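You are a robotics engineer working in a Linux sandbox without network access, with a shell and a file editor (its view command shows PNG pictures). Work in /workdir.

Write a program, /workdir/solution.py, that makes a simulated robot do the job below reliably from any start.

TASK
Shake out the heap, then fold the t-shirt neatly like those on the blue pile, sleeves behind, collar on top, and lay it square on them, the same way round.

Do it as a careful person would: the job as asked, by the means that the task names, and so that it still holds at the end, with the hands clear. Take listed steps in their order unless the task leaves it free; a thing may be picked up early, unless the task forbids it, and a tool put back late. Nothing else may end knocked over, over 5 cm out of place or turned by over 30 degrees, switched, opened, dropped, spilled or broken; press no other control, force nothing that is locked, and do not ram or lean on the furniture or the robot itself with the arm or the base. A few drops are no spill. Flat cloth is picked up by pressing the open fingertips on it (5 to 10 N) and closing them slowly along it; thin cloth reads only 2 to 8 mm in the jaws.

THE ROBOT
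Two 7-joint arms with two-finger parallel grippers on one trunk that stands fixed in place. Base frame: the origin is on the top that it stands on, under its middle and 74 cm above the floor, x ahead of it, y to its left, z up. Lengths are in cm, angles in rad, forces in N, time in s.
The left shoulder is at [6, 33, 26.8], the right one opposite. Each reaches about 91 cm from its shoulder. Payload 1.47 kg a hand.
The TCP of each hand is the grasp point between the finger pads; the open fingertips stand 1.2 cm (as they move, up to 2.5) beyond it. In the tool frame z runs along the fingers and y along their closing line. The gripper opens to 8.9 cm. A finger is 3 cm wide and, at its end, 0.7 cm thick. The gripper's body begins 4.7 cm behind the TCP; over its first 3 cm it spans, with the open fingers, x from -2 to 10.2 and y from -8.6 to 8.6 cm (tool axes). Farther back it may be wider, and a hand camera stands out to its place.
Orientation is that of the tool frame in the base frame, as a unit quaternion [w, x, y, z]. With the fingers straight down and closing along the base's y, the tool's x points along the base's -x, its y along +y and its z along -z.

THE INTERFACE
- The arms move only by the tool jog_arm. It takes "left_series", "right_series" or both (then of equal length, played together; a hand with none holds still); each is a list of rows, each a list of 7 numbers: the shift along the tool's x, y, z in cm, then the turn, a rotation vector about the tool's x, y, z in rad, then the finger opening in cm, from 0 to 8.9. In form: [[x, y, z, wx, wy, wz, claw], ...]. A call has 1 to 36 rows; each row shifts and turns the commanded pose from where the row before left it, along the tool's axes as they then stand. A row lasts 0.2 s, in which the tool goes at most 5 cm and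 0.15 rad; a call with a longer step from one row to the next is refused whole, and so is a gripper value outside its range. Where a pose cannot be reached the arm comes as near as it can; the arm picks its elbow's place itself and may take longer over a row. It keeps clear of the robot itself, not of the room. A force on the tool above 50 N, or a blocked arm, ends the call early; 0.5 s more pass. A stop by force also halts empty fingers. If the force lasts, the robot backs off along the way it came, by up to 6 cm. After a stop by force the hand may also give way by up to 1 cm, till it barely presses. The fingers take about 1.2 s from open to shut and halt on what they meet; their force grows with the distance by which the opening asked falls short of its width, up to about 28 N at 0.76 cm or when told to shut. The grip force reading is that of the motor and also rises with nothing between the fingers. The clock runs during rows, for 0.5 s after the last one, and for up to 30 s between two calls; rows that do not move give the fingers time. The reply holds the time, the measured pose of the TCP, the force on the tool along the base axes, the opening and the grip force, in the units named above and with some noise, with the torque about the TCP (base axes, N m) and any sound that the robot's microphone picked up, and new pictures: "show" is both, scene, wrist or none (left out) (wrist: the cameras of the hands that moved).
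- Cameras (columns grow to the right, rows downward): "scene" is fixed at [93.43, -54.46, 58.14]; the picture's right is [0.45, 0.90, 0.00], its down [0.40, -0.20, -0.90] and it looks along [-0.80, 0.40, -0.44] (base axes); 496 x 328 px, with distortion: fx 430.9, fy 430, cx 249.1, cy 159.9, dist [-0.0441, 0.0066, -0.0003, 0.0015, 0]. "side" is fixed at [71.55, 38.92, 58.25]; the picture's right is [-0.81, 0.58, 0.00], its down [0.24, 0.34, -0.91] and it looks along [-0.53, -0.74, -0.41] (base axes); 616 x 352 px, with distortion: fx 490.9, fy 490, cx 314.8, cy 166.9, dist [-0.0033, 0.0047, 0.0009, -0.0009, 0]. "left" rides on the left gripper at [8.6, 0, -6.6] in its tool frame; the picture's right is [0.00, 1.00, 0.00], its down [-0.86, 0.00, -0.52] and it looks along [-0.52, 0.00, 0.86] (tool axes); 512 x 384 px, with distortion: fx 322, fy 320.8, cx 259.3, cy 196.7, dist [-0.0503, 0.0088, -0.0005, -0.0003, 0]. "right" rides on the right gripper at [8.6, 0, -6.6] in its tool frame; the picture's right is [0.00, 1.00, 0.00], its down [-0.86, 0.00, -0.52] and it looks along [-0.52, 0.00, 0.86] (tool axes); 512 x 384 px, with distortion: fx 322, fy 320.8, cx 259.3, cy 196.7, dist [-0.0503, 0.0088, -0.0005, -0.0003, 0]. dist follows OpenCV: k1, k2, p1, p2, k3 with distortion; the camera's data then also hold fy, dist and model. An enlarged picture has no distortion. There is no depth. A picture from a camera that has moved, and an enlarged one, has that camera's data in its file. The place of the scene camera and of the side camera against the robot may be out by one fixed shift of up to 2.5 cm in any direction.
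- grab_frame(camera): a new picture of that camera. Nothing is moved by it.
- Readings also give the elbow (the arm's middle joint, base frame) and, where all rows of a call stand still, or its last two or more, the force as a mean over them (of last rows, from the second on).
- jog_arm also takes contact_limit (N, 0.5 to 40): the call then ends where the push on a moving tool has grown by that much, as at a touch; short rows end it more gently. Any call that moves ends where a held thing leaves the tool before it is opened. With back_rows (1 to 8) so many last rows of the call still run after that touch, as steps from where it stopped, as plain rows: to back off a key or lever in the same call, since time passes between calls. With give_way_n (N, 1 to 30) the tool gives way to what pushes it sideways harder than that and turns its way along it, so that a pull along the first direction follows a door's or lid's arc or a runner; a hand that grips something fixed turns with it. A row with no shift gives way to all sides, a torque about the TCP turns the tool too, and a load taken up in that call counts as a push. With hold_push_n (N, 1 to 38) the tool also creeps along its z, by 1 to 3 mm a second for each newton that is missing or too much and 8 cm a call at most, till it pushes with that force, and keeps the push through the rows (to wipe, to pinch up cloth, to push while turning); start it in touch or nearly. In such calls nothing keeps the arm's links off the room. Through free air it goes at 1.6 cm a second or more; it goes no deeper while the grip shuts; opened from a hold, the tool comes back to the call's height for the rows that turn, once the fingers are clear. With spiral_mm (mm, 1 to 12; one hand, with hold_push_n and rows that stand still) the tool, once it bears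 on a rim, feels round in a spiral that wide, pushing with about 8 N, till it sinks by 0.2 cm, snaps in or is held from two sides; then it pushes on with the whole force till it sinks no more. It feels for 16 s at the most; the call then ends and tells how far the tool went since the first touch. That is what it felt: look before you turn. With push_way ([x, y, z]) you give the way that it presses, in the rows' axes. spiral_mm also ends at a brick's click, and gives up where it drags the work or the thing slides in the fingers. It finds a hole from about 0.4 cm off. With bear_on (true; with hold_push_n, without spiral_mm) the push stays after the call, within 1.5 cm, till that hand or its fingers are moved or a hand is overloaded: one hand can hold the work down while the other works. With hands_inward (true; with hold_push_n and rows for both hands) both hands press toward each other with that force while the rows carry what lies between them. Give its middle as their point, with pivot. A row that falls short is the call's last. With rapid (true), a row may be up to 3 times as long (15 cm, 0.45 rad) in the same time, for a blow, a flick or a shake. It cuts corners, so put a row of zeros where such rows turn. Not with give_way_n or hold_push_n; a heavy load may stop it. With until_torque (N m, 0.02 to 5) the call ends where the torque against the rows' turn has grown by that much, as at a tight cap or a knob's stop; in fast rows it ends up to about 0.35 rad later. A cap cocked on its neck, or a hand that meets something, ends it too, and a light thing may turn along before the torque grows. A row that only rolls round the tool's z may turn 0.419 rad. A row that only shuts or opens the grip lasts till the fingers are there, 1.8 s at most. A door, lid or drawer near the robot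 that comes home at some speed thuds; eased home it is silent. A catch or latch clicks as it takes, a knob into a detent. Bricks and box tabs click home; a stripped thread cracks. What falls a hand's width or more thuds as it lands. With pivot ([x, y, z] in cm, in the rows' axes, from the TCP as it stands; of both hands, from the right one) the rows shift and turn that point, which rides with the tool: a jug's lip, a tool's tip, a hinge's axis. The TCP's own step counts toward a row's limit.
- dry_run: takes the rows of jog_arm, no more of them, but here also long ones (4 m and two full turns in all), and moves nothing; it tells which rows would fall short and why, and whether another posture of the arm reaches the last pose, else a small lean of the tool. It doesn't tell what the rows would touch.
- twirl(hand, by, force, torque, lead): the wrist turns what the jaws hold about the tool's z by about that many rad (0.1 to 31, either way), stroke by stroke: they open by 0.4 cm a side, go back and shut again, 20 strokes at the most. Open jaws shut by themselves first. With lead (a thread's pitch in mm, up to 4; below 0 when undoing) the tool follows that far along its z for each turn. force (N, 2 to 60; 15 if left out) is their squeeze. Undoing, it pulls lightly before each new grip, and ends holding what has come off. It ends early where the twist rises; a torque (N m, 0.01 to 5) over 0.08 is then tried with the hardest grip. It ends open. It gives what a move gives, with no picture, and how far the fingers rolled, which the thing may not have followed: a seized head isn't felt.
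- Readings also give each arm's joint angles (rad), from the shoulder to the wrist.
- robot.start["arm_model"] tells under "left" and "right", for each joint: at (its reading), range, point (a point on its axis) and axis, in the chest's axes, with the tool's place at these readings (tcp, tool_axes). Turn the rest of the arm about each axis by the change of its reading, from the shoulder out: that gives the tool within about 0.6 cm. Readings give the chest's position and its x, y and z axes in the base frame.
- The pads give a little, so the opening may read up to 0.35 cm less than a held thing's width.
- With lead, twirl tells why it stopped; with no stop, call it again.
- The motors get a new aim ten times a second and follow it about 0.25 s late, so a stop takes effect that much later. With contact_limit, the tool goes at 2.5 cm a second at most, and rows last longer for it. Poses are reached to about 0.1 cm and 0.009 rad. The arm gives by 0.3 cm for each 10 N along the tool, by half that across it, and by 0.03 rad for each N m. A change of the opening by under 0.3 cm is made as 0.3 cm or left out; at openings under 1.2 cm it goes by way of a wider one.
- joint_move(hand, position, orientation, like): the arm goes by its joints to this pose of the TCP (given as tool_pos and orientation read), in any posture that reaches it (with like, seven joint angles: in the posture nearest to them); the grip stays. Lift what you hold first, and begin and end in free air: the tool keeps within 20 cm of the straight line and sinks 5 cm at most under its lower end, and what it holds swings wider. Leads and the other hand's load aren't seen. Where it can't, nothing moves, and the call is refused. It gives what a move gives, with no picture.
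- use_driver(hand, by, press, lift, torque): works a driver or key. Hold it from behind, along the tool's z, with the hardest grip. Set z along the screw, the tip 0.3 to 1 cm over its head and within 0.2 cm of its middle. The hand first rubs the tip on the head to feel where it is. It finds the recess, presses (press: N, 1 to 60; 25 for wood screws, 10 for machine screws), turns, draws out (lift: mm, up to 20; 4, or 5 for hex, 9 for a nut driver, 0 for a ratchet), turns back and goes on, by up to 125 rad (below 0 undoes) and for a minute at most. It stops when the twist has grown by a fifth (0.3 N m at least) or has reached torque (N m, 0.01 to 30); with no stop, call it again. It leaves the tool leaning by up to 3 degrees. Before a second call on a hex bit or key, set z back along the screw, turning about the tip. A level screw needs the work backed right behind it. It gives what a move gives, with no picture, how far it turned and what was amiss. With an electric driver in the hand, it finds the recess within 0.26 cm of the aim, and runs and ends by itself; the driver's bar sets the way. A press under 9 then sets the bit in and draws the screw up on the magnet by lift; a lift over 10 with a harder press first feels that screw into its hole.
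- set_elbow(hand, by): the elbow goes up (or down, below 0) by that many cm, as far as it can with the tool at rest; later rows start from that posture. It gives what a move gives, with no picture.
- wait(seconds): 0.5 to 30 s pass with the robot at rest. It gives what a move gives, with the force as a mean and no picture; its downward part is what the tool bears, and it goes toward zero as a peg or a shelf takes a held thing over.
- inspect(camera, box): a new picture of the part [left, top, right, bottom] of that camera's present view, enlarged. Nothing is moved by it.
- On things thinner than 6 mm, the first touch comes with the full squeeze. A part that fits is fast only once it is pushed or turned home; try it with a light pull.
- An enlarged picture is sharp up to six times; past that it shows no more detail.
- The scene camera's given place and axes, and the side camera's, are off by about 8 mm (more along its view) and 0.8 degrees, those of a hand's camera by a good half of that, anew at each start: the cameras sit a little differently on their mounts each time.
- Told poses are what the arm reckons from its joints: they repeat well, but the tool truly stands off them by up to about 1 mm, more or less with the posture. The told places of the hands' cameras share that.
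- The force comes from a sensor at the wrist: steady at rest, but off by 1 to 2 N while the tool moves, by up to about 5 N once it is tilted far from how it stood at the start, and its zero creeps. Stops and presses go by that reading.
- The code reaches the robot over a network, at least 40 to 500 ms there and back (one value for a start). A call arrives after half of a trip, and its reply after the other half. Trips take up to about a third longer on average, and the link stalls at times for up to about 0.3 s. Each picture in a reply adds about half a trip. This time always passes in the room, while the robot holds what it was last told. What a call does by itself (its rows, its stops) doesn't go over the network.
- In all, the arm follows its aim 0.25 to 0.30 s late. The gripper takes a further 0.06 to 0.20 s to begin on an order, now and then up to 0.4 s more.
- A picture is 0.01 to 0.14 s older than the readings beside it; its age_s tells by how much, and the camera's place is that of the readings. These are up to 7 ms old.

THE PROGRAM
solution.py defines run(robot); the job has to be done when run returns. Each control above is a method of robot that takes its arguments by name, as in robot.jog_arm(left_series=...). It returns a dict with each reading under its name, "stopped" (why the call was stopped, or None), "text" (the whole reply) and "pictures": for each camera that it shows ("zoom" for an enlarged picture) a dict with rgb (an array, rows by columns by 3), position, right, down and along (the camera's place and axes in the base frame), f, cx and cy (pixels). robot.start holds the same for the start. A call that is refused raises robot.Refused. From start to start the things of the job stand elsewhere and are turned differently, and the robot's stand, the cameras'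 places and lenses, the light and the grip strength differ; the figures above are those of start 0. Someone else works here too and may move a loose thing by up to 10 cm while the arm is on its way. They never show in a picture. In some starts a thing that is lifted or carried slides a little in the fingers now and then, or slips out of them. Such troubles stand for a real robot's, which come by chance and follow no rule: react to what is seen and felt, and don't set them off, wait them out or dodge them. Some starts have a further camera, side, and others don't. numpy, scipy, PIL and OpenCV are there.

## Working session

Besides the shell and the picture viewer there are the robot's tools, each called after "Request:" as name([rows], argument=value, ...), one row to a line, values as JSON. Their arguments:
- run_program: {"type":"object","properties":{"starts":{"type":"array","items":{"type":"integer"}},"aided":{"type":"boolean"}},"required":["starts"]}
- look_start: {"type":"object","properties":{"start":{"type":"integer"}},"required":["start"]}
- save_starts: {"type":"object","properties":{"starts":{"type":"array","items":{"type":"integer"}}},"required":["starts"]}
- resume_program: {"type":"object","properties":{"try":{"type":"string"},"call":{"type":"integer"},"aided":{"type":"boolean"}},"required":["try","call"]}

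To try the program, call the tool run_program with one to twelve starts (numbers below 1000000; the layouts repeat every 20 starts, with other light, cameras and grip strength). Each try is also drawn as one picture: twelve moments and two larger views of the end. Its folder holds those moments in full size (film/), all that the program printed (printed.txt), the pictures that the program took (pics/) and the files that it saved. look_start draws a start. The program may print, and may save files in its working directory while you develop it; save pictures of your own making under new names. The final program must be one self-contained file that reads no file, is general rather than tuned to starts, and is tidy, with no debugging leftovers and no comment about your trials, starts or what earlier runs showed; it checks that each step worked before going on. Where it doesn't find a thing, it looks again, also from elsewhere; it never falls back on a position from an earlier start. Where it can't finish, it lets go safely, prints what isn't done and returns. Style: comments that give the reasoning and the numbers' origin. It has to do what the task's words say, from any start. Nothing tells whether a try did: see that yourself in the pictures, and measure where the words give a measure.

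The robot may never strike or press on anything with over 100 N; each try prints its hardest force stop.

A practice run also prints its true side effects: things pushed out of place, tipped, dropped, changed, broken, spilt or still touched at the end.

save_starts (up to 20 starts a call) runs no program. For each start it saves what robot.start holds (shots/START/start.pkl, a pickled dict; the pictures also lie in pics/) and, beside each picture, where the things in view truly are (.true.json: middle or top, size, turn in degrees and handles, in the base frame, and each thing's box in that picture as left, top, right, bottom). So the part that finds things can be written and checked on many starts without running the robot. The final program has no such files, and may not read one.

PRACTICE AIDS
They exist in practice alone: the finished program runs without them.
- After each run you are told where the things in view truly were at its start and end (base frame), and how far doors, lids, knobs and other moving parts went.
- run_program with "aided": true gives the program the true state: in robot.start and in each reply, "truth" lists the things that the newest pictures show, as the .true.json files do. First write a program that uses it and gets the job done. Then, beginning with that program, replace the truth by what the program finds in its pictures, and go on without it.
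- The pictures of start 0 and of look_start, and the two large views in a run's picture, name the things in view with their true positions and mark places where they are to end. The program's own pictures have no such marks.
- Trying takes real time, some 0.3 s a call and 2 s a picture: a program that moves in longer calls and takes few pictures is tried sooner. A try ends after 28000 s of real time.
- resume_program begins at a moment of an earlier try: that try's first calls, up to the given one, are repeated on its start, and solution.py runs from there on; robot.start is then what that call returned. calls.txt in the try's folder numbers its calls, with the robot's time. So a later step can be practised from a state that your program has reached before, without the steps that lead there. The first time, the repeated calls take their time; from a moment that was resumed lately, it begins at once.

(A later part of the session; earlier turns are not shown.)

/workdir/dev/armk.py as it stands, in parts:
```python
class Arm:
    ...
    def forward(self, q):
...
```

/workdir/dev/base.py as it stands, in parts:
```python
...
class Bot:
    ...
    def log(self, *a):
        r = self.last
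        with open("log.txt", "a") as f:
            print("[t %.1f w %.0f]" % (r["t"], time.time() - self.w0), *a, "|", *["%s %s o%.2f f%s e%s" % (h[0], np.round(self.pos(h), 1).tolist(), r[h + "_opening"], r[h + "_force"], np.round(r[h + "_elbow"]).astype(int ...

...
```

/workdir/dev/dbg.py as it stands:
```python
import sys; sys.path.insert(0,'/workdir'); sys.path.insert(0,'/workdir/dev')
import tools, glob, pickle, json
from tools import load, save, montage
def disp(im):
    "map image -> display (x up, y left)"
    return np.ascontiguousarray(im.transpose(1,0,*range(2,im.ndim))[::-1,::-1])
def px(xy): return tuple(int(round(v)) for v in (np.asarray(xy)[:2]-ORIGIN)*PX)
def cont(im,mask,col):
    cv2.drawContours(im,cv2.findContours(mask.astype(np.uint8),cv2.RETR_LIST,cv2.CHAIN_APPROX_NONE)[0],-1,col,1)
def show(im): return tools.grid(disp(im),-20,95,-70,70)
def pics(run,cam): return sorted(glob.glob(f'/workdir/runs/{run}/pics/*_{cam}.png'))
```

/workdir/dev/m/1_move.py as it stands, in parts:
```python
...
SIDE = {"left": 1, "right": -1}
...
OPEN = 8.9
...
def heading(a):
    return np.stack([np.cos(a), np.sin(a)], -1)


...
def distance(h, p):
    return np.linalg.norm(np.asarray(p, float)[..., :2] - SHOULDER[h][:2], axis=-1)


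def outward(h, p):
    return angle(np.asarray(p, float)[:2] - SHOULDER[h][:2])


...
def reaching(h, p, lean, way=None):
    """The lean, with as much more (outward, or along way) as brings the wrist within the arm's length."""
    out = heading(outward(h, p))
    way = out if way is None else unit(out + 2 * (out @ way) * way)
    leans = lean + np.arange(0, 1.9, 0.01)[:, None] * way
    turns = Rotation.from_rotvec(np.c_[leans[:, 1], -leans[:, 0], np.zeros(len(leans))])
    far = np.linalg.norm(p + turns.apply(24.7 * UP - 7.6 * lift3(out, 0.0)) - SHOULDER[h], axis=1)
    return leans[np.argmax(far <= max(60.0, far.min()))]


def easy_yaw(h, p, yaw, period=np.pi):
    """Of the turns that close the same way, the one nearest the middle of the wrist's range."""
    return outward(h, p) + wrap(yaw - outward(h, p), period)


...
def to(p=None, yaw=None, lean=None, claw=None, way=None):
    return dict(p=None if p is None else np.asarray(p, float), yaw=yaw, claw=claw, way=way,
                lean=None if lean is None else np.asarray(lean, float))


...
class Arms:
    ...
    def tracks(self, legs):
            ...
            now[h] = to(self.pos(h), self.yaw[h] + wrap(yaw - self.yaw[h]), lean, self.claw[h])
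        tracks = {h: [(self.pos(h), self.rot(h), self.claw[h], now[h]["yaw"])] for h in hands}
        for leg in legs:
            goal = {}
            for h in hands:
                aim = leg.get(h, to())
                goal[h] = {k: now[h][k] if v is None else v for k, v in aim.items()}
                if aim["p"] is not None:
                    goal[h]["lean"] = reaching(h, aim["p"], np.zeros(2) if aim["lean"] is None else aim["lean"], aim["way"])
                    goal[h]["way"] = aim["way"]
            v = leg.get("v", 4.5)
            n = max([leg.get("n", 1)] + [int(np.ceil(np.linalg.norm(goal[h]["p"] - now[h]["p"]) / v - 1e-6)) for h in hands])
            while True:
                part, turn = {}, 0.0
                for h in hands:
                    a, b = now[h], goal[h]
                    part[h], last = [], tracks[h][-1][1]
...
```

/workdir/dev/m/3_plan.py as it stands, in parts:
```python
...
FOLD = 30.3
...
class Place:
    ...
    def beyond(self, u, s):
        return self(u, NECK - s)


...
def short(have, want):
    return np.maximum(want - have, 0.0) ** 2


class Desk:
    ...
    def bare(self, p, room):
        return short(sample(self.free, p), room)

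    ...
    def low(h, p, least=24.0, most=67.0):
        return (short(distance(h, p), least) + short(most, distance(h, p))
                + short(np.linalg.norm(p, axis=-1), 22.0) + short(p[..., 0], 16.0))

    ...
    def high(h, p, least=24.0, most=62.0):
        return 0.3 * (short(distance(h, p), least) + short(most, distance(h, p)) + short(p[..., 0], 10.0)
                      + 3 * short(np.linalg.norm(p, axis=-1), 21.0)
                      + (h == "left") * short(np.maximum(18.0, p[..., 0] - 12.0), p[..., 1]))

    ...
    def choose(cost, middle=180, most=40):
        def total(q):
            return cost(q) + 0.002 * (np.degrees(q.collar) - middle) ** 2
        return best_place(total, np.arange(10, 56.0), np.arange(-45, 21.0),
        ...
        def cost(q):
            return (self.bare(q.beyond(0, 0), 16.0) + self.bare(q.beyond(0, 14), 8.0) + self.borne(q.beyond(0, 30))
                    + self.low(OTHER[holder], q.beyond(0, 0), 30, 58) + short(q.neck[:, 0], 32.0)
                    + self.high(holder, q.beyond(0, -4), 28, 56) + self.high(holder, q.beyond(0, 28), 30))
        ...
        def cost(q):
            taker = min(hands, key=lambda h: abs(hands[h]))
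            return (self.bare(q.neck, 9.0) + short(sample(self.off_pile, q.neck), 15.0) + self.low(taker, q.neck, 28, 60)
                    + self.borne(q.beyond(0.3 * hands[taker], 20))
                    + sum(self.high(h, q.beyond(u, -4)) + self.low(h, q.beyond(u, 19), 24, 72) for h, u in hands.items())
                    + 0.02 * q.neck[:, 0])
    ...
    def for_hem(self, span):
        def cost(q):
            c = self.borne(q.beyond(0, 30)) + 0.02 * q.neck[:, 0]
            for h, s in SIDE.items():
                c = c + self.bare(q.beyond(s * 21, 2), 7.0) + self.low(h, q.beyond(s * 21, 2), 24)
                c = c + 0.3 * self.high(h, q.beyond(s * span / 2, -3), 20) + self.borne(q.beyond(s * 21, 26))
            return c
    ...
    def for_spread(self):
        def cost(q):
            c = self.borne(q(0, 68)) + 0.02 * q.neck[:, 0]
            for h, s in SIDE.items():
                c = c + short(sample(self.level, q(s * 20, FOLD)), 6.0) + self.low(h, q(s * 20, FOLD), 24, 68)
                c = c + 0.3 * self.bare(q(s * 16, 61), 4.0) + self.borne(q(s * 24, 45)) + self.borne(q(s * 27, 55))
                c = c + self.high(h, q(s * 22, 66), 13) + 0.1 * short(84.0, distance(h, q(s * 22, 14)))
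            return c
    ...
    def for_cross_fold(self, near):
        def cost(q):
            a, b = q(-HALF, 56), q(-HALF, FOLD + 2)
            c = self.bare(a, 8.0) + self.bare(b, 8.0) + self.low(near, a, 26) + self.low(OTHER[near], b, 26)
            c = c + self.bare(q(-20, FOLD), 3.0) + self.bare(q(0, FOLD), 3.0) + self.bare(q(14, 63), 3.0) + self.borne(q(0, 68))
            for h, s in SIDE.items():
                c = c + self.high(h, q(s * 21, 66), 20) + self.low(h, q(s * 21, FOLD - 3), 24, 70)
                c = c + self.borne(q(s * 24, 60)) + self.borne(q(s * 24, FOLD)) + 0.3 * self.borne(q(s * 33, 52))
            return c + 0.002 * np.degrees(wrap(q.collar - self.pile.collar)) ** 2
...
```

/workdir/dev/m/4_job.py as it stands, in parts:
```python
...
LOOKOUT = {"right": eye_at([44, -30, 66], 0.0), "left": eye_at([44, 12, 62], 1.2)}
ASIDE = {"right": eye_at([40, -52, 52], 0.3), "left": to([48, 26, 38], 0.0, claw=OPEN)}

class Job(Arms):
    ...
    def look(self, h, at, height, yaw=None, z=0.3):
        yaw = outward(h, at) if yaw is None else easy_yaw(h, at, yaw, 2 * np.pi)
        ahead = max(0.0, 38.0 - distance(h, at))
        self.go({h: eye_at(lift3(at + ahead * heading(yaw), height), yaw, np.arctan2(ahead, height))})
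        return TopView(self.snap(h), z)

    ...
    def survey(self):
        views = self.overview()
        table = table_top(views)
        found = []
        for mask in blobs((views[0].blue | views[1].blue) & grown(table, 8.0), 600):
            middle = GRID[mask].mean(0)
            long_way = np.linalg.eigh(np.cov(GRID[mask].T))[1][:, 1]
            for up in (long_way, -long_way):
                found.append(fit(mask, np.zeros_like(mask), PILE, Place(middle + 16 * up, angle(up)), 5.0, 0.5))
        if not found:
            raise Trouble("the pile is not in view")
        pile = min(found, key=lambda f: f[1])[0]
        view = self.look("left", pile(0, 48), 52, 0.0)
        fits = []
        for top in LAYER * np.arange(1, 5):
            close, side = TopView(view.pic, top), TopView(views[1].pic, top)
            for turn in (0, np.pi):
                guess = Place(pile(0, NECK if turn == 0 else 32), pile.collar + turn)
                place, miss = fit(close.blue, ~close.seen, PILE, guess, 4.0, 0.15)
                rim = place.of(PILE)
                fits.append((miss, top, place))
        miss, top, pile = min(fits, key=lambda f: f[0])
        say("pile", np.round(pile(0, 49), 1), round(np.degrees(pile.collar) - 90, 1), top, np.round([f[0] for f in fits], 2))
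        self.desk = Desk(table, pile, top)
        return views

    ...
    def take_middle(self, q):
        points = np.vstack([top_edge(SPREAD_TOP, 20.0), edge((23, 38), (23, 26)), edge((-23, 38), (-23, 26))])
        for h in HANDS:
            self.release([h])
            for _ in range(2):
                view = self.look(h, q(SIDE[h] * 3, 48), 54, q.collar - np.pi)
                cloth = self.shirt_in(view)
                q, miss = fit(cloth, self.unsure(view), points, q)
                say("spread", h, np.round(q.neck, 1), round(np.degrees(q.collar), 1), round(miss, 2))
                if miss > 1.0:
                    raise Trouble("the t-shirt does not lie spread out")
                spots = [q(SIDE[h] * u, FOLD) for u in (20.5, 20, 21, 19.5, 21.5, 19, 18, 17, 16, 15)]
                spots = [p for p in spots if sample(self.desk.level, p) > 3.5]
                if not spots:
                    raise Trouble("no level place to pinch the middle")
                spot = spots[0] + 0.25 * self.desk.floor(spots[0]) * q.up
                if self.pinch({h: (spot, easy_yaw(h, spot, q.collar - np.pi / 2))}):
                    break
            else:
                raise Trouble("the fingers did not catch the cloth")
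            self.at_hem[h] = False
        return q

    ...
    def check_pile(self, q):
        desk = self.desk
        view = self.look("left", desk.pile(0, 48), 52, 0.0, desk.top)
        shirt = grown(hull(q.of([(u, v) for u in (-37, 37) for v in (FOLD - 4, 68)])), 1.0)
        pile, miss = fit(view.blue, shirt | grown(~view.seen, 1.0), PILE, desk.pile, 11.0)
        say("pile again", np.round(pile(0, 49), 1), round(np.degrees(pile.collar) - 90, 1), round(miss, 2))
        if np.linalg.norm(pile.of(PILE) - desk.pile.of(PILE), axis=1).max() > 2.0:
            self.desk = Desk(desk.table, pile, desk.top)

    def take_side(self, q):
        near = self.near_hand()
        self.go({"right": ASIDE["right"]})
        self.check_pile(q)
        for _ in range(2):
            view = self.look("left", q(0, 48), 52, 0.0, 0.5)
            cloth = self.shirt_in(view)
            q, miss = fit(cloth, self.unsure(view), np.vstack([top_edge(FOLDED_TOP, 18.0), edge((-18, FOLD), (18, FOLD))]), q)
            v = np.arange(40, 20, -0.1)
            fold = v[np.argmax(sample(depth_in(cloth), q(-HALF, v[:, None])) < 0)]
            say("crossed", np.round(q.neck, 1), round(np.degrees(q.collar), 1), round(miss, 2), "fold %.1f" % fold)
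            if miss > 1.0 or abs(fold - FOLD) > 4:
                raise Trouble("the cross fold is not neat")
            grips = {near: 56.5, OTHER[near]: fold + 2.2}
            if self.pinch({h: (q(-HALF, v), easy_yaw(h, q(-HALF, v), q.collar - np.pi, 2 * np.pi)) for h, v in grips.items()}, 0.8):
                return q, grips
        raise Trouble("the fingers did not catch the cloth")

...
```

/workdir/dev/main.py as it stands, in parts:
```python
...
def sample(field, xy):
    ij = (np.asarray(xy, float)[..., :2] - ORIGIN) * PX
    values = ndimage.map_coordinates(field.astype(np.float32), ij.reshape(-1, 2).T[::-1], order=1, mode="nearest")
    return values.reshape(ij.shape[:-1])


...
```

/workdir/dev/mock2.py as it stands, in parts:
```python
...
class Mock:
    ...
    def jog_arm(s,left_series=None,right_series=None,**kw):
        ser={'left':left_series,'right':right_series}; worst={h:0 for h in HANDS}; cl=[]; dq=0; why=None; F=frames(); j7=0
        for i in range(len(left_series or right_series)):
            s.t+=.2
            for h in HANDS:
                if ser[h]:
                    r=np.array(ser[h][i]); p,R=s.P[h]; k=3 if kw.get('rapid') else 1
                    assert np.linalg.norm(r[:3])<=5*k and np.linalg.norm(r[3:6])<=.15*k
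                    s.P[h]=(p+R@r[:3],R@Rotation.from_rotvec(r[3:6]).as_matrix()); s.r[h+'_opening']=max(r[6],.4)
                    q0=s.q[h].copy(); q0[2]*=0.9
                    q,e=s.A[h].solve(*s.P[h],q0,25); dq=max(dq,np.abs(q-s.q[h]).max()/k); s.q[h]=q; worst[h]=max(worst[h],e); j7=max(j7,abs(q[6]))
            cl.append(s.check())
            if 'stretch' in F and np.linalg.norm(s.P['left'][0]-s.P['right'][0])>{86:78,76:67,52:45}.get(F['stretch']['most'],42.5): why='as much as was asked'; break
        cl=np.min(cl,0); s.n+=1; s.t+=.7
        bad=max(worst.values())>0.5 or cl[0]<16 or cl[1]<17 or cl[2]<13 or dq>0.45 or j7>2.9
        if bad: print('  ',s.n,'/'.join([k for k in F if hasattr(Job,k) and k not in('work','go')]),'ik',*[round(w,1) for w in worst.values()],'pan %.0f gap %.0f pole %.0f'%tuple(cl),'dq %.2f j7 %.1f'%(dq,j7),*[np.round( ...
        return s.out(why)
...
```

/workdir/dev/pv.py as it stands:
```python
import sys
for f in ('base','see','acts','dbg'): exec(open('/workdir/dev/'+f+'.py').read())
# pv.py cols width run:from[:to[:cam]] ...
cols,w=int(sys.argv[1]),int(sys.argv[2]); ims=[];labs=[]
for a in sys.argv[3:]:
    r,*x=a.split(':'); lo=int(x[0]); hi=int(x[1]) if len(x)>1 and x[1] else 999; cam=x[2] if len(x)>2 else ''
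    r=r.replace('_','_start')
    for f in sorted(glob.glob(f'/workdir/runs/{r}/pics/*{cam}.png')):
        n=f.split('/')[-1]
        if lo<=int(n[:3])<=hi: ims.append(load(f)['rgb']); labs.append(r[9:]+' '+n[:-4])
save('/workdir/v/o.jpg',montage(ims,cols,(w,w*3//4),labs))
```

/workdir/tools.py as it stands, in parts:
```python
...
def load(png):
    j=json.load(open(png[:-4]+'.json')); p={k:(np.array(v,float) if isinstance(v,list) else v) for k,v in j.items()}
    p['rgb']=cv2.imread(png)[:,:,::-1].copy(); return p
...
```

View /workdir/v/o.jpg

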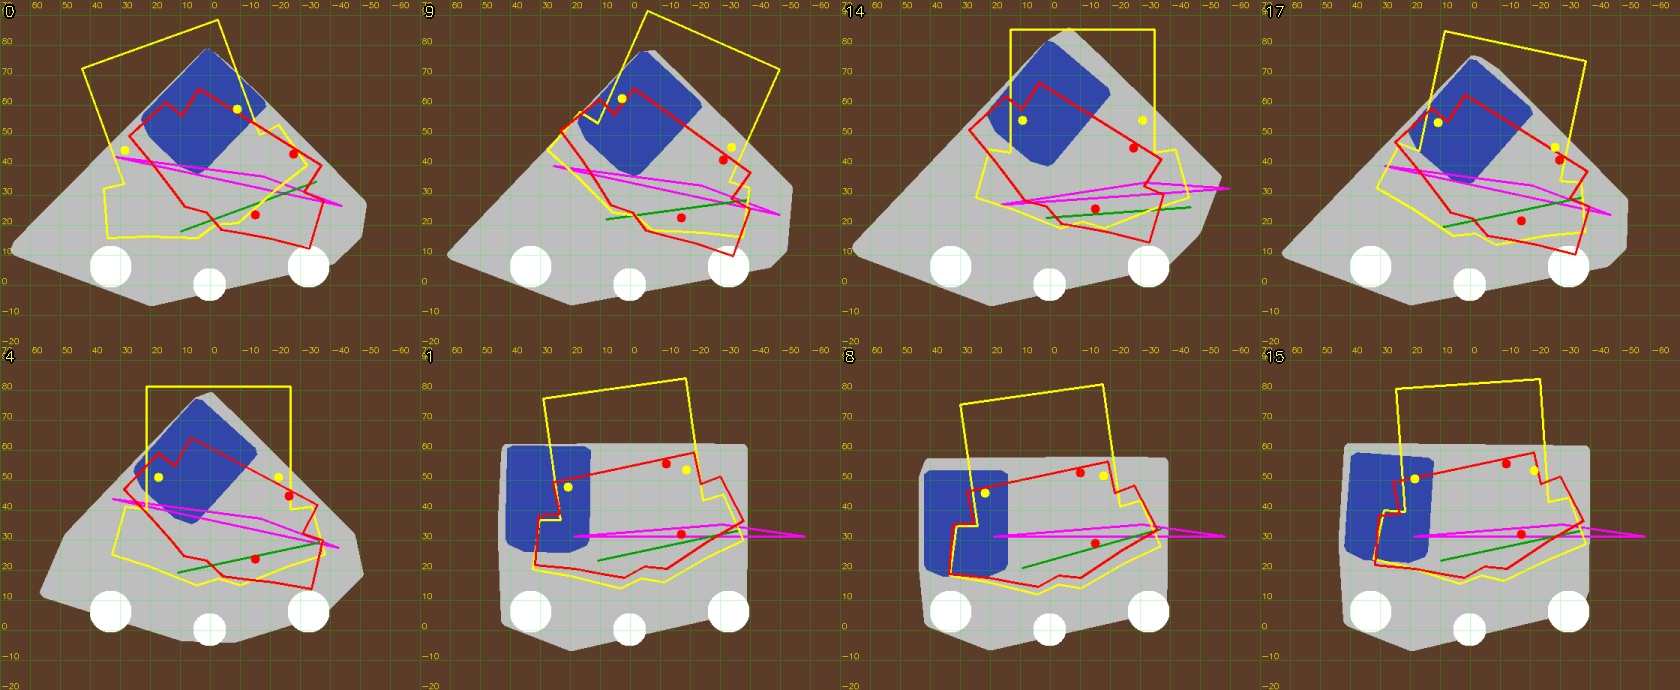

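```bash
cd /workdir; grep -l -iE "blocked|passed its limit" runs/*/log.txt | tr '\n' ' '; echo; grep -hiE "blocked" runs/*/log.txt | cut -c1-330 | head; grep -h "" runs/005_start9/log.txt | tail -2 | cut -c1-400; python3 - <<'E'
import re,glob,numpy as np
for kind,ids,(n,d) in (('turned',(0,4,9,14,17),(np.array([.08,-.94,-.33]),-66.3)),('straight',[i for i in range(20) if i not in(0,4,9,14,17)],(np.array([.75,-.574,-.326]),-57.))):
    R=[]
    for f in glob.glob('runs/*/log.txt'):
        s=int(f.split('start')[1].split('/')[0])
        if s not in ids: continue
        for l in open(f):
            m=re.search(r'\| l (\[[^]]*\]) o\S+ f\[[^]]*\] e(\[[^]]*\])',l)
            if m: e=np.array(eval(m[2])); R.append((round(n@e-d,1),f[5:-8],m[1],m[2]))
    seen=set(); print(kind)
    for r in sorted(R):
        if r[1] not in seen and len(seen)<7: seen.add(r[1]); print('  ',r)
E
ls runs/006_start9/pics runs/007_start9/pics runs/007_start5/pics | tr '\n' ' '; cat dev/e5.py
```

```text
runs/004_start12/log.txt runs/004_start14/log.txt runs/004_start17/log.txt runs/004_start5/log.txt runs/004_start9/log.txt runs/005_start0/log.txt runs/005_start1/log.txt runs/005_start12/log.txt runs/005_start5/log.txt runs/005_start9/log.txt runs/009_start12/log.txt runs/010_start0/log.txt runs/010_start1/log.txt runs/010_start12/log.txt runs/010_start15/log.txt runs/010_start17/log.txt runs/010_start19/log.txt runs/010_start5/log.txt runs/011_start5/log.txt runs/012_start12/log.txt 
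[t 15.0 w 18] go [1.047, -0.504, -0.686, 2.063, 0.237, 1.175, -0.962] | l [34.6, 33.7, 48.4] o8.88 f[0.0, -0.4, 0.2] r [44.9, -14.9, 40.6] o8.88 f[0.8, 0.4, 0.6] stopped in row 12 (left hand): the arm was blocked (forearm on something outside); the commanded pose is now the measured one
[t 10.8 w 13] go [0.284, -0.583, 0.047, 1.686, 0.017, 1.494, 0.01] | l [38.4, 20.8, 59.3] o8.87 f[0.1, -0.1, 0.0] r [38.0, -21.5, 59.6] o8.87 f[0.3, -0.4, 0.7] stopped in row 2 (left hand): the arm was blocked (forearm on something outside); the commanded pose is now the measured one
[t 12.7 w 16] go [0.382, -0.595, -0.023, 1.766, 0.028, 1.442, -0.058] | l [37.7, 22.6, 58.6] o8.87 f[0.2, -0.1, -0.4] r [39.1, -20.2, 57.0] o8.87 f[2.0, 0.1, -1.7] stopped in row 3 (left hand): the arm was blocked (forearm on something outside); the commanded pose is now the measured one
[t 14.0 w 16] go [1.196, -0.36, -0.801, 1.969, 0.281, 1.19, -1.14] | l [32.5, 37.0, 50.0] o8.89 f[-0.1, -1.2, -0.4] r [46.8, -11.5, 39.0] o8.89 f[-1.1, 2.9, -1.3] stopped in row 13 (left hand): the arm was blocked (forearm on something outside); the commanded pose is now the measured one
[t 15.5 w 18] go [1.033, -0.524, -0.675, 2.08, 0.222, 1.169, -0.934] | l [34.6, 33.2, 48.1] o8.89 f[-0.1, 0.5, 0.3] r [44.6, -15.4, 40.5] o8.89 f[0.0, 0.2, 0.3] stopped in row 12 (left hand): the arm was blocked (forearm on something outside); the commanded pose is now the measured one
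[t 9.2 w 11] go [0.387, -0.572, -0.045, 1.852, 0.127, 1.346, -0.29] | l [40.8, 17.9, 54.1] o8.88 f[0.2, 0.5, 0.1] r [36.3, -26.2, 57.6] o8.88 f[-0.2, -0.4, 0.0] stopped in row 5 (left hand): the arm was blocked; the commanded pose is now the measured one
[t 10.5 w 13] go [0.407, -0.724, -0.136, 1.922, 0.077, 1.391, -0.075] | l [39.7, 20.6, 53.7] o8.88 f[0.1, 0.5, 0.1] r [37.8, -23.8, 54.9] o8.88 f[0.7, 0.4, -1.5] stopped in row 3 (left hand): the arm was blocked (forearm on something outside); the commanded pose is now the measured one
[t 10.7 w 11] look right {'own_corners': [[40.4, -31.2, 0.5], [30.9, -26.1, 0.2], [47.7, -21.5, 1.2], [33.9, -34.5, 0.1]], 'neck': [27.1, -15.4, 0.4], 'lies_open': 0.12} | l [36.8, 30.4, 55.4] o8.88 f[0.4, 0.3, -0.1] r [41.2, -20.3, 39.3] o8.88 f[-0.2, 0.0, -0.9] stopped in row 9 (left hand): the arm was blocked; the commanded p
[t 99.2 w 741] over | l [28.2, -23.8, 18.4] o4.53 f[-1.3, 4.1, 1.6] r [28.9, -34.6, 19.0] o4.40 f[1.4, -3.4, -1.2] stopped in row 11 (left hand): the arm was blocked (hand on the other arm); the commanded pose is now the measured one
[t 10.5 w 11] look right {'own_corners': [[56.1, -12.7, 0.5], [45.4, -14.3, 0.2], [56.0, -0.6, 1.2], [52.9, -19.2, 0.1]], 'neck': [36.0, -8.2, 0.4], 'lies_open': 0.12} | l [36.6, 31.2, 54.4] o8.88 f[-0.1, -0.2, 0.0] r [46.4, -8.5, 36.2] o8.88 f[0.4, 1.1, -0.7] stopped in row 9 (left hand): the arm was blocked; the commanded pose
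[t 25.2 w 140] look left {'own_corners': [[33.8, -12.3, 12.3], [45.3, -13.3, 34.4], [40.7, -13.6, 90.5], [46.5, -14.5, 23.4]], 'neck': [36.6, -19.9, 57.7], 'lies_open': 0.07} | l [38.2, 21.6, 58.8] o8.88 f[0.2, 0.4, 0.3] r [38.0, -14.7, 89.7] o0.48 f[-0.6, -0.7, -1.5] 
[t 25.2 w 140] hang 1139.0 | l [38.2, 21.6, 58.8] o8.88 f[0.2, 0.4, 0.3] r [38.0, -14.7, 89.7] o0.48 f[-0.6, -0.7, -1.5] 
turned
   (np.float64(13.4), '010_start0', '[34.6, 10.0, 16.9]', '[5, 37, 56]')
   (np.float64(13.4), '010_start9', '[34.1, 22.0, 56.0]', '[5, 37, 56]')
   (np.float64(15.4), '010_start14', '[36.2, 14.7, 51.9]', '[6, 35, 56]')
   (np.float64(26.2), '010_start17', '[35.5, -16.9, 21.9]', '[8, 24, 55]')
   (np.float64(51.6), '009_start9', '[30.2, -17.0, 49.5]', '[7, 4, 35]')
straight
   (np.float64(7.4), '009_start12', '[23.0, 19.0, 20.0]', '[-10, 46, 48]')
   (np.float64(8.6), '009_start8', '[23.0, 19.0, 20.0]', '[-15, 38, 47]')
   (np.float64(9.5), '011_start5', '[19.3, 16.6, 42.0]', '[-11, 40, 50]')
   (np.float64(9.5), '012_start12', '[19.3, 16.7, 42.0]', '[-11, 40, 50]')
   (np.float64(9.5), '013_start5', '[20.1, 17.4, 41.9]', '[-11, 40, 50]')
   (np.float64(15.6), '010_start6', '[18.8, 12.6, 13.5]', '[6, 51, 51]')
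   (np.float64(16.4), '010_start1', '[36.4, 20.9, 16.9]', '[6, 49, 52]')
runs/006_start9/pics: 009_right.json 009_right.png 012_right.json 012_right.png 013_side.json 013_side.png 014_scene.json 014_scene.png  runs/007_start5/pics: 000_left.json 000_left.png 000_right.json 000_right.png 000_scene.json 000_scene.png 000_side.json 000_side.png 004_right.json 004_right.png 006_right.json 006_right.png 009_right.json 009_right.png 011_right.json 011_right.png  runs/007_start9/pics: 000_left.json 000_left.png 000_right.json 000_right.png 000_scene.json 000_scene.png 000_side.json 000_side.png 004_right.json 004_right.png 006_right.json 006_right.png 009_right.json 009_right.png 011_right.json 011_right.png def run(robot):
    b = Acts(robot)
    b.go({"left": b.at("left", [45, 10, 22], 0.0)})
    for k, (eye, tgt) in enumerate((([50, -35, 70], [25, 45, 65]), ([20, -40, 45], [25, 45, 65]), ([70, -25, 45], [25, 45, 65]), ([30, -30, 85], [25, 45, 95]))):
        try:
            b.swing("right", *camera_pose(eye, tgt, [1, 0, 0.0]))
            b.snap("right")
        except robot.Refused as e:
            print(k, e)
```

```bash
cd /workdir/dev; python3 pv.py 4 420 007_9:4 007_5:4 007_0:4
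```

```text
(no output)
```

View /workdir/v/o.jpg

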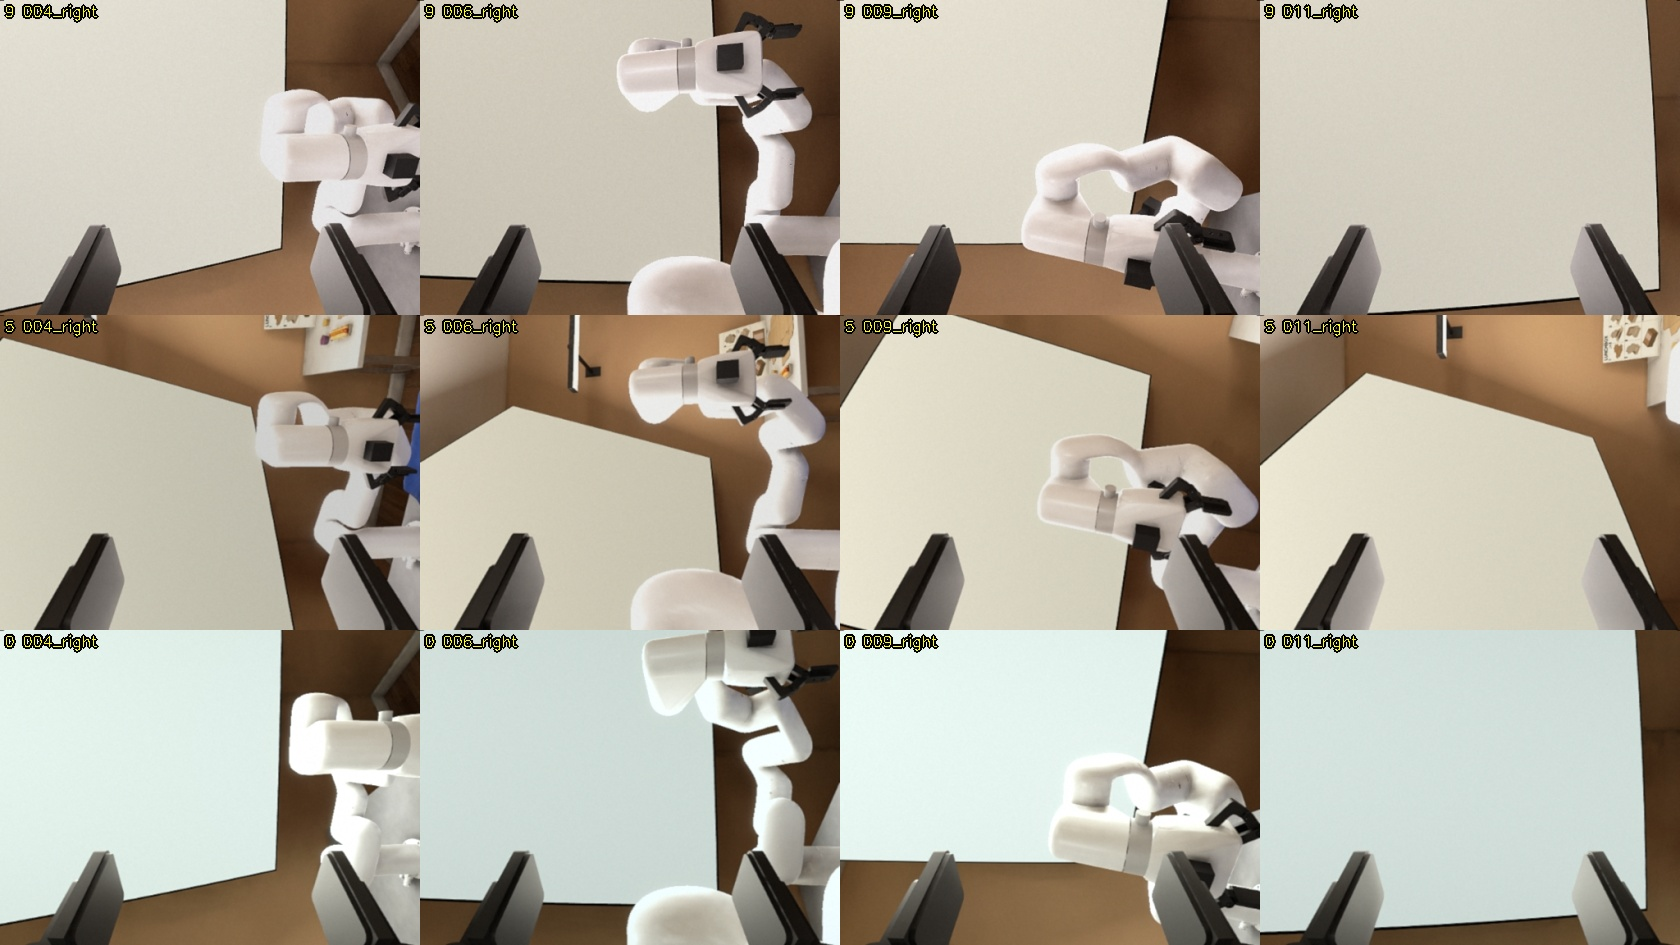

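```bash
cd /workdir/dev; cat > p2.py <<'E'
exec(open('/workdir/dev/p1.py').read().split("if __name__")[0]); exec(open('/workdir/dev/armk.py').read())
import re
for f in sorted(glob.glob('../runs/004_*/log.txt')):
    s=int(f.split('start')[1].split('/')[0]); d=pickle.load(open(f'/workdir/shots/{s}/start.pkl','rb'))
    A=Arm(d['arm_model']['left'],np.array(d['chest position']))
    n,k=(np.array([.08,-.94,-.33]),-66.3) if s in (0,4,9,14,17) else (np.array([.75,-.574,-.326]),-57.)
    for l in open(f):
        m=re.search(r'go (\[[^]]*\])',l)
        if m:
            at,M,pts,_=A.forward(eval(m[1])); D=np.round(pts@n-k)
            if D.min()<17: print(s,'BLOCK' if 'blocked' in l else 'ok   ',np.round(at),'elbow',np.round(pts[3]),'wrist',np.round(pts[5]),D[2:])
E
python3 p2.py
```

```text
0 ok    [48.  9. 38.] elbow [ 8. 34. 56.] wrist [41. 23. 58.] [14. 16. 29. 29. 38.]
0 ok    [48.  9. 38.] elbow [ 9. 37. 56.] wrist [41. 24. 58.] [12. 13. 28. 28. 38.]
12 BLOCK [45. 15. 41.] elbow [ 4. 44. 54.] wrist [36. 31. 59.] [13. 17. 47. 47. 59.]
14 BLOCK [38. 21. 59.] elbow [-5. 36. 54.] wrist [20. 27. 76.] [13. 14. 17. 17. 23.]
14 BLOCK [39. 20. 57.] elbow [-5. 38. 54.] wrist [22. 28. 74.] [12. 13. 17. 17. 24.]
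17 ok    [48.  9. 38.] elbow [ 8. 34. 56.] wrist [41. 23. 58.] [14. 16. 29. 29. 38.]
17 BLOCK [47. 12. 39.] elbow [ 7. 41. 56.] wrist [39. 27. 58.] [ 9. 10. 25. 25. 34.]
4 ok    [48.  9. 38.] elbow [ 8. 35. 56.] wrist [41. 23. 58.] [14. 16. 28. 28. 38.]
4 ok    [48.  9. 38.] elbow [ 9. 37. 56.] wrist [41. 24. 58.] [12. 14. 28. 28. 38.]
5 BLOCK [45. 15. 41.] elbow [ 3. 44. 54.] wrist [35. 31. 59.] [13. 16. 46. 46. 59.]
9 BLOCK [41. 18. 54.] elbow [-5. 38. 54.] wrist [24. 27. 72.] [12. 13. 19. 19. 26.]
9 BLOCK [38. 24. 55.] elbow [-8. 40. 52.] wrist [20. 33. 72.] [11. 11. 14. 14. 20.]
```

```bash
cd /workdir/dev && python3 - <<'E'
s=open('m/1_move.py').read()
s=s.replace('''def easy_yaw(''','''def tucked(h, p):
    """A lamp leans over the left shoulder. Near it, fingers that point back keep the wrist out and the elbow in front."""
    lean = np.clip((46 - distance(h, p)) / 24, 0, 0.7) * np.clip((p[2] - 12) / 20, 0, 1) * (h == "left")
    return -lean * heading(outward(h, p))


def easy_yaw(''')
s=s.replace('np.zeros(2) if aim["lean"] is None else aim["lean"]','tucked(h, aim["p"]) if aim["lean"] is None else aim["lean"]')
s=s.replace('max(60.0, far.min())','max(61.0, far.min())')
open('m/1_move.py','w').write(s)
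s=open('m/3_plan.py').read()
s=s.replace('''+ (h == "left") * short(np.maximum(18.0, p[..., 0] - 12.0), p[..., 1]))''','''+ (h == "left") * (0.5 * short(np.maximum(10.0, p[..., 0] - 20.0), p[..., 1]) + short(distance(h, p), 27.0)))''')
s=s.replace("cost(q) + 0.002 * (np","cost(q) + 0.005 * (np")
s=s.replace("c = c + short(sample(self.level, q(s * 20, FOLD)), 6.0) + self.low(h, q(s * 20, FOLD), 24, 68)",
"c = c + short(sample(self.level, q(s * 20, FOLD)), 6.0) + self.low(h, q(s * 20, FOLD), 24, 68)\n                c = c + 4.0 * (sample(self.off_pile, q(s * 20, FOLD)) < 0)")
s=s.replace("c = c + self.bare(q.beyond(s * 21, 2), 7.0) + self.low(h, q.beyond(s * 21, 2), 24)","c = c + self.bare(q.beyond(s * 21, 2), 6.0) + self.low(h, q.beyond(s * 21, 2), 23)")
s=s.replace("c = c + 0.3 * self.high(h, q.beyond(s * span / 2, -3), 20)","c = c + 0.5 * self.high(h, q.beyond(s * span / 2, -3), 20)")
s=s.replace("c = c + self.high(h, q(s * 21, 66), 20)","c = c + 0.4 * self.high(h, q(s * 21, 66), 20)")
open('m/3_plan.py','w').write(s)
s=open('m/4_job.py').read()
s=s.replace('''        yaw = outward(h, at) if yaw is None else easy_yaw(h, at, yaw, 2 * np.pi)
        ahead = max(0.0, 38.0 - distance(h, at))
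''','''        if yaw is None:
            yaw = outward(h, at) if h == "right" else max(outward(h, at), 1.3 - 0.09 * max(0.0, distance(h, at) - 48))
        ahead = max(0.0, 36.0 - distance(h, at)) * (h == "right")
''')
s=s.replace('''view = self.look("left", pile(0, 48), 52, 0.0)''','''self.view_yaw = outward("left", pile(0, 48)) + 1.4
        view = self.look("left", pile(0, 48), 52, self.view_yaw)''')
s=s.replace("52, 0.0, ","52, self.view_yaw, ").replace('self.look("left", q(0, 48), 52','self.look("left", q(-4, 48), 52')
s=s.replace("view = self.look(h, q(SIDE[h] * 3, 48), 54, q.collar - np.pi)","view = self.look(h, q(0, 49), 54, None if h == \"left\" else q.collar - np.pi)")
s=s.replace('"left": to([48, 26, 38], 0.0, claw=OPEN)','"left": to([52, 22, 36], 0.0, claw=OPEN)')
open('m/4_job.py','w').write(s)
s=open('mock2.py').read()
s=s.replace("cl=np.min(cl,0);","cl=np.array(cl); cl[:,0]+=99*(cl[:,0]>cl[0,0]-.7); cl=np.min(cl,0);").replace("cl[0]<16 or cl[1]<17","cl[0]<(16 if s.desk.pile.up[1]>.35 else 13) or cl[1]<14")
open('mock2.py','w').write(s)
E
./mk tail.py; python3 p1.py 0 9 14 17 4 1 8 15 | cut -c1-200; (python3 mock2.py 0 14 17 9 > /tmp/m1 2>&1 & python3 mock2.py 8 12 15 4 > /tmp/m2 2>&1; wait); cat /tmp/m1 /tmp/m2
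```

```text
0 tip ([31, -15], 270) ([33, -17], 90) flap ([37, -18], 164) ([23, -18], 180) hem ([35, 9], 144) spread ([23, -1], 144) cross ([24, 1], 148)
9 tip ([31, -18], 278) ([31, -20], 94) flap ([33, -25], 164) ([23, -18], 180) hem ([23, -21], 184) spread ([24, -3], 148) cross ([23, -3], 148)
14 tip ([31, -14], 266) ([34, -17], 90) flap ([34, -29], 168) ([23, -18], 180) hem ([24, -23], 180) spread ([21, -12], 180) cross ([26, 1], 148)
17 tip ([31, -18], 286) ([32, -20], 90) flap ([34, -22], 164) ([23, -18], 180) hem ([23, -19], 188) spread ([23, -1], 144) cross ([24, 0], 144)
4 tip ([32, -15], 278) ([34, -16], 90) flap ([38, -18], 164) ([23, -18], 180) hem ([23, -18], 188) spread ([22, -2], 144) cross ([25, 2], 148)
1 tip ([35, -11], 266) ([36, -9], 90) flap ([41, -29], 176) ([23, -18], 180) hem ([33, -13], 168) spread ([21, -13], 180) cross ([21, -7], 192)
8 tip ([40, -8], 270) ([36, -9], 90) flap ([38, -28], 172) ([23, -18], 180) hem ([30, -14], 172) spread ([19, -12], 180) cross ([18, -7], 188)
15 tip ([35, -11], 266) ([36, -10], 90) flap ([40, -30], 176) ([23, -18], 180) hem ([32, -14], 168) spread ([22, -14], 180) cross ([21, -7], 192)
0
   19 take_other_sleeve ik 0.0 0.0 pan 14 gap 36 pole 31 dq 0.14 j7 1.5 [66 10 16] [ 54 -32  16]
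   25 take_hem/hold_out ik 0.0 0.0 pan 13 gap 36 pole 25 dq 0.24 j7 0.6 [52 25 64] [ 28 -14  64]
   26 take_hem/hold_out/stretch ik 0.0 0.0 pan 11 gap 43 pole 25 dq 0.02 j7 0.8 [58 34 64] [ 22 -23  64]
   27 take_hem/shake ik 0.0 0.0 pan 11 gap 57 pole 30 dq 0.12 j7 0.8 [58 34 64] [ 22 -23  64]
   28 take_hem ik 0.0 0.0 pan 4 gap 39 pole 23 dq 0.14 j7 0.8 [70 13 15] [ 46 -24  15]
   39 spread/hold_out ik 0.0 0.0 pan 16 gap 32 pole 26 dq 0.22 j7 1.5 [47  4 70] [ 25 -25  70]
   42 spread ik 0.0 0.0 pan 13 gap 39 pole 18 dq 0.14 j7 1.5 [62 -2 31] [ 36 -38  31]
   calls 70 t 218
14
   35 take_hem/hold_out/stretch ik 0.0 0.0 pan 14 gap 36 pole 16 dq 0.02 j7 0.8 [28 11 64] [ 32 -56  64]
   48 spread/hold_out ik 0.0 0.0 pan 14 gap 30 pole 20 dq 0.22 j7 1.5 [36  6 70] [ 36 -30  70]
   49 spread/hold_out/stretch ik 0.0 0.0 pan 14 gap 32 pole 22 dq 0.02 j7 1.5 [36 11 70] [ 36 -35  70]
   51 spread ik 0.0 0.0 pan 13 gap 36 pole 14 dq 0.16 j7 1.6 [63 10 25] [ 63 -34  25]
   65 cross_fold ik 0.0 0.0 pan 15 gap 13 pole 4 dq 0.11 j7 1.3 [14 -5 22] [ 41 -37  22]
   68 cross_fold/release ik 0.0 0.0 pan 15 gap 36 pole 28 dq 0.14 j7 1.1 [31 10 15] [ 58 -22  15]
   71 take_side/look ik 0.0 0 pan 129 gap 26 pole 13 dq 0.07 j7 2.3 [ 29 -26  42] [ 36 -53  42]
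   75 lay_on_pile ik 0.0 0.0 pan 20 gap 14 pole 26 dq 0.24 j7 2.9 [53 16 59] [72  0 59]
   77 lay_on_pile ik 3.8 0.0 pan 19 gap 17 pole 28 dq 0.12 j7 3.0 [57 21  9] [76  5  9]
   calls 80 t 258
17
   25 take_hem/hold_out ik 0.0 0.0 pan 16 gap 34 pole 15 dq 0.22 j7 0.6 [26  5 64] [ 32 -41  64]
   26 take_hem/hold_out/stretch ik 0.0 0.0 pan 13 gap 38 pole 15 dq 0.03 j7 0.6 [24 15 64] [ 34 -51  64]
   35 take_hem/take_corner/find_corner/look ik 0.0 0 pan 19 gap 25 pole 12 dq 0.17 j7 2.7 [19 -1 34] [ 28 -39   3]
   36 take_hem/take_corner/pinch ik 0.0 0 pan 16 gap 26 pole 12 dq 0.15 j7 2.5 [22  1  8] [ 28 -39   3]
   39 spread/hold_out ik 0.0 0.0 pan 13 gap 30 pole 20 dq 0.24 j7 2.1 [47  4 70] [ 25 -25  70]
   42 spread ik 0.0 0.0 pan 12 gap 39 pole 20 dq 0.18 j7 2.9 [62 -2 31] [ 36 -38  31]
   calls 70 t 224
9
   26 take_hem/hold_out/stretch ik 0.0 0.0 pan 14 gap 37 pole 16 dq 0.02 j7 0.7 [27 13 64] [ 31 -54  64]
   32 take_hem/take_corner/pinch ik 0 0.5 pan 125 gap 44 pole 26 dq 0.03 j7 1.0 [48  3 15] [ 27 -41   3]
   33 take_hem/take_corner/pinch ik 0 0.6 pan 125 gap 44 pole 29 dq 0.01 j7 1.0 [48  3 15] [ 27 -41   3]
   39 spread/hold_out ik 0.0 0.0 pan 14 gap 30 pole 21 dq 0.25 j7 1.9 [47  4 70] [ 28 -27  70]
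   42 spread ik 0.0 0.0 pan 14 gap 38 pole 24 dq 0.15 j7 2.6 [66 -4 28] [ 43 -41  28]
   calls 70 t 223
8
   66 lay_on_pile ik 0.0 0.0 pan 29 gap 14 pole 21 dq 0.28 j7 1.1 [51 20 57] [26 20 57]
   67 lay_on_pile ik 0.0 0.0 pan 25 gap 13 pole 17 dq 0.20 j7 1.1 [51 14  7] [26 14  7]
   calls 70 t 221
12
   66 lay_on_pile ik 0.0 0.0 pan 32 gap 14 pole 24 dq 0.27 j7 1.0 [61 19 57] [36 20 57]
   67 lay_on_pile ik 0.0 0.0 pan 131 gap 14 pole 22 dq 0.14 j7 1.0 [60 12  7] [36 13  7]
   68 lay_on_pile ik 0.0 0.0 pan 49 gap 13 pole 25 dq 0.19 j7 0.8 [60  9 25] [35 10 25]
   calls 70 t 221
15
   66 lay_on_pile ik 0.0 0.0 pan 30 gap 13 pole 23 dq 0.29 j7 1.1 [55 18 57] [31 20 57]
   67 lay_on_pile ik 0.0 0.0 pan 29 gap 13 pole 20 dq 0.17 j7 1.1 [55 12  7] [30 13  7]
   calls 70 t 222
4
   19 take_other_sleeve ik 0.0 0.0 pan 14 gap 35 pole 31 dq 0.14 j7 1.5 [67 11 16] [ 55 -31  16]
   25 take_hem/hold_out ik 0.0 0.0 pan 16 gap 34 pole 15 dq 0.20 j7 0.7 [26  6 64] [ 32 -40  64]
   26 take_hem/hold_out/stretch ik 0.0 0.0 pan 13 gap 38 pole 15 dq 0.03 j7 0.7 [24 16 64] [ 34 -50  64]
   35 take_hem/take_corner/find_corner/look ik 0.0 0 pan 18 gap 26 pole 12 dq 0.18 j7 2.6 [19  0 34] [ 28 -38   3]
   36 take_hem/take_corner/pinch ik 0.0 0 pan 15 gap 27 pole 13 dq 0.15 j7 2.5 [22  2  8] [ 28 -38   3]
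   39 spread/hold_out ik 0.0 0.0 pan 13 gap 29 pole 21 dq 0.24 j7 2.1 [46  3 70] [ 24 -26  70]
   42 spread ik 0.0 0.0 pan 13 gap 38 pole 21 dq 0.15 j7 2.9 [55  1 38] [ 30 -35  38]
   calls 70 t 225
```

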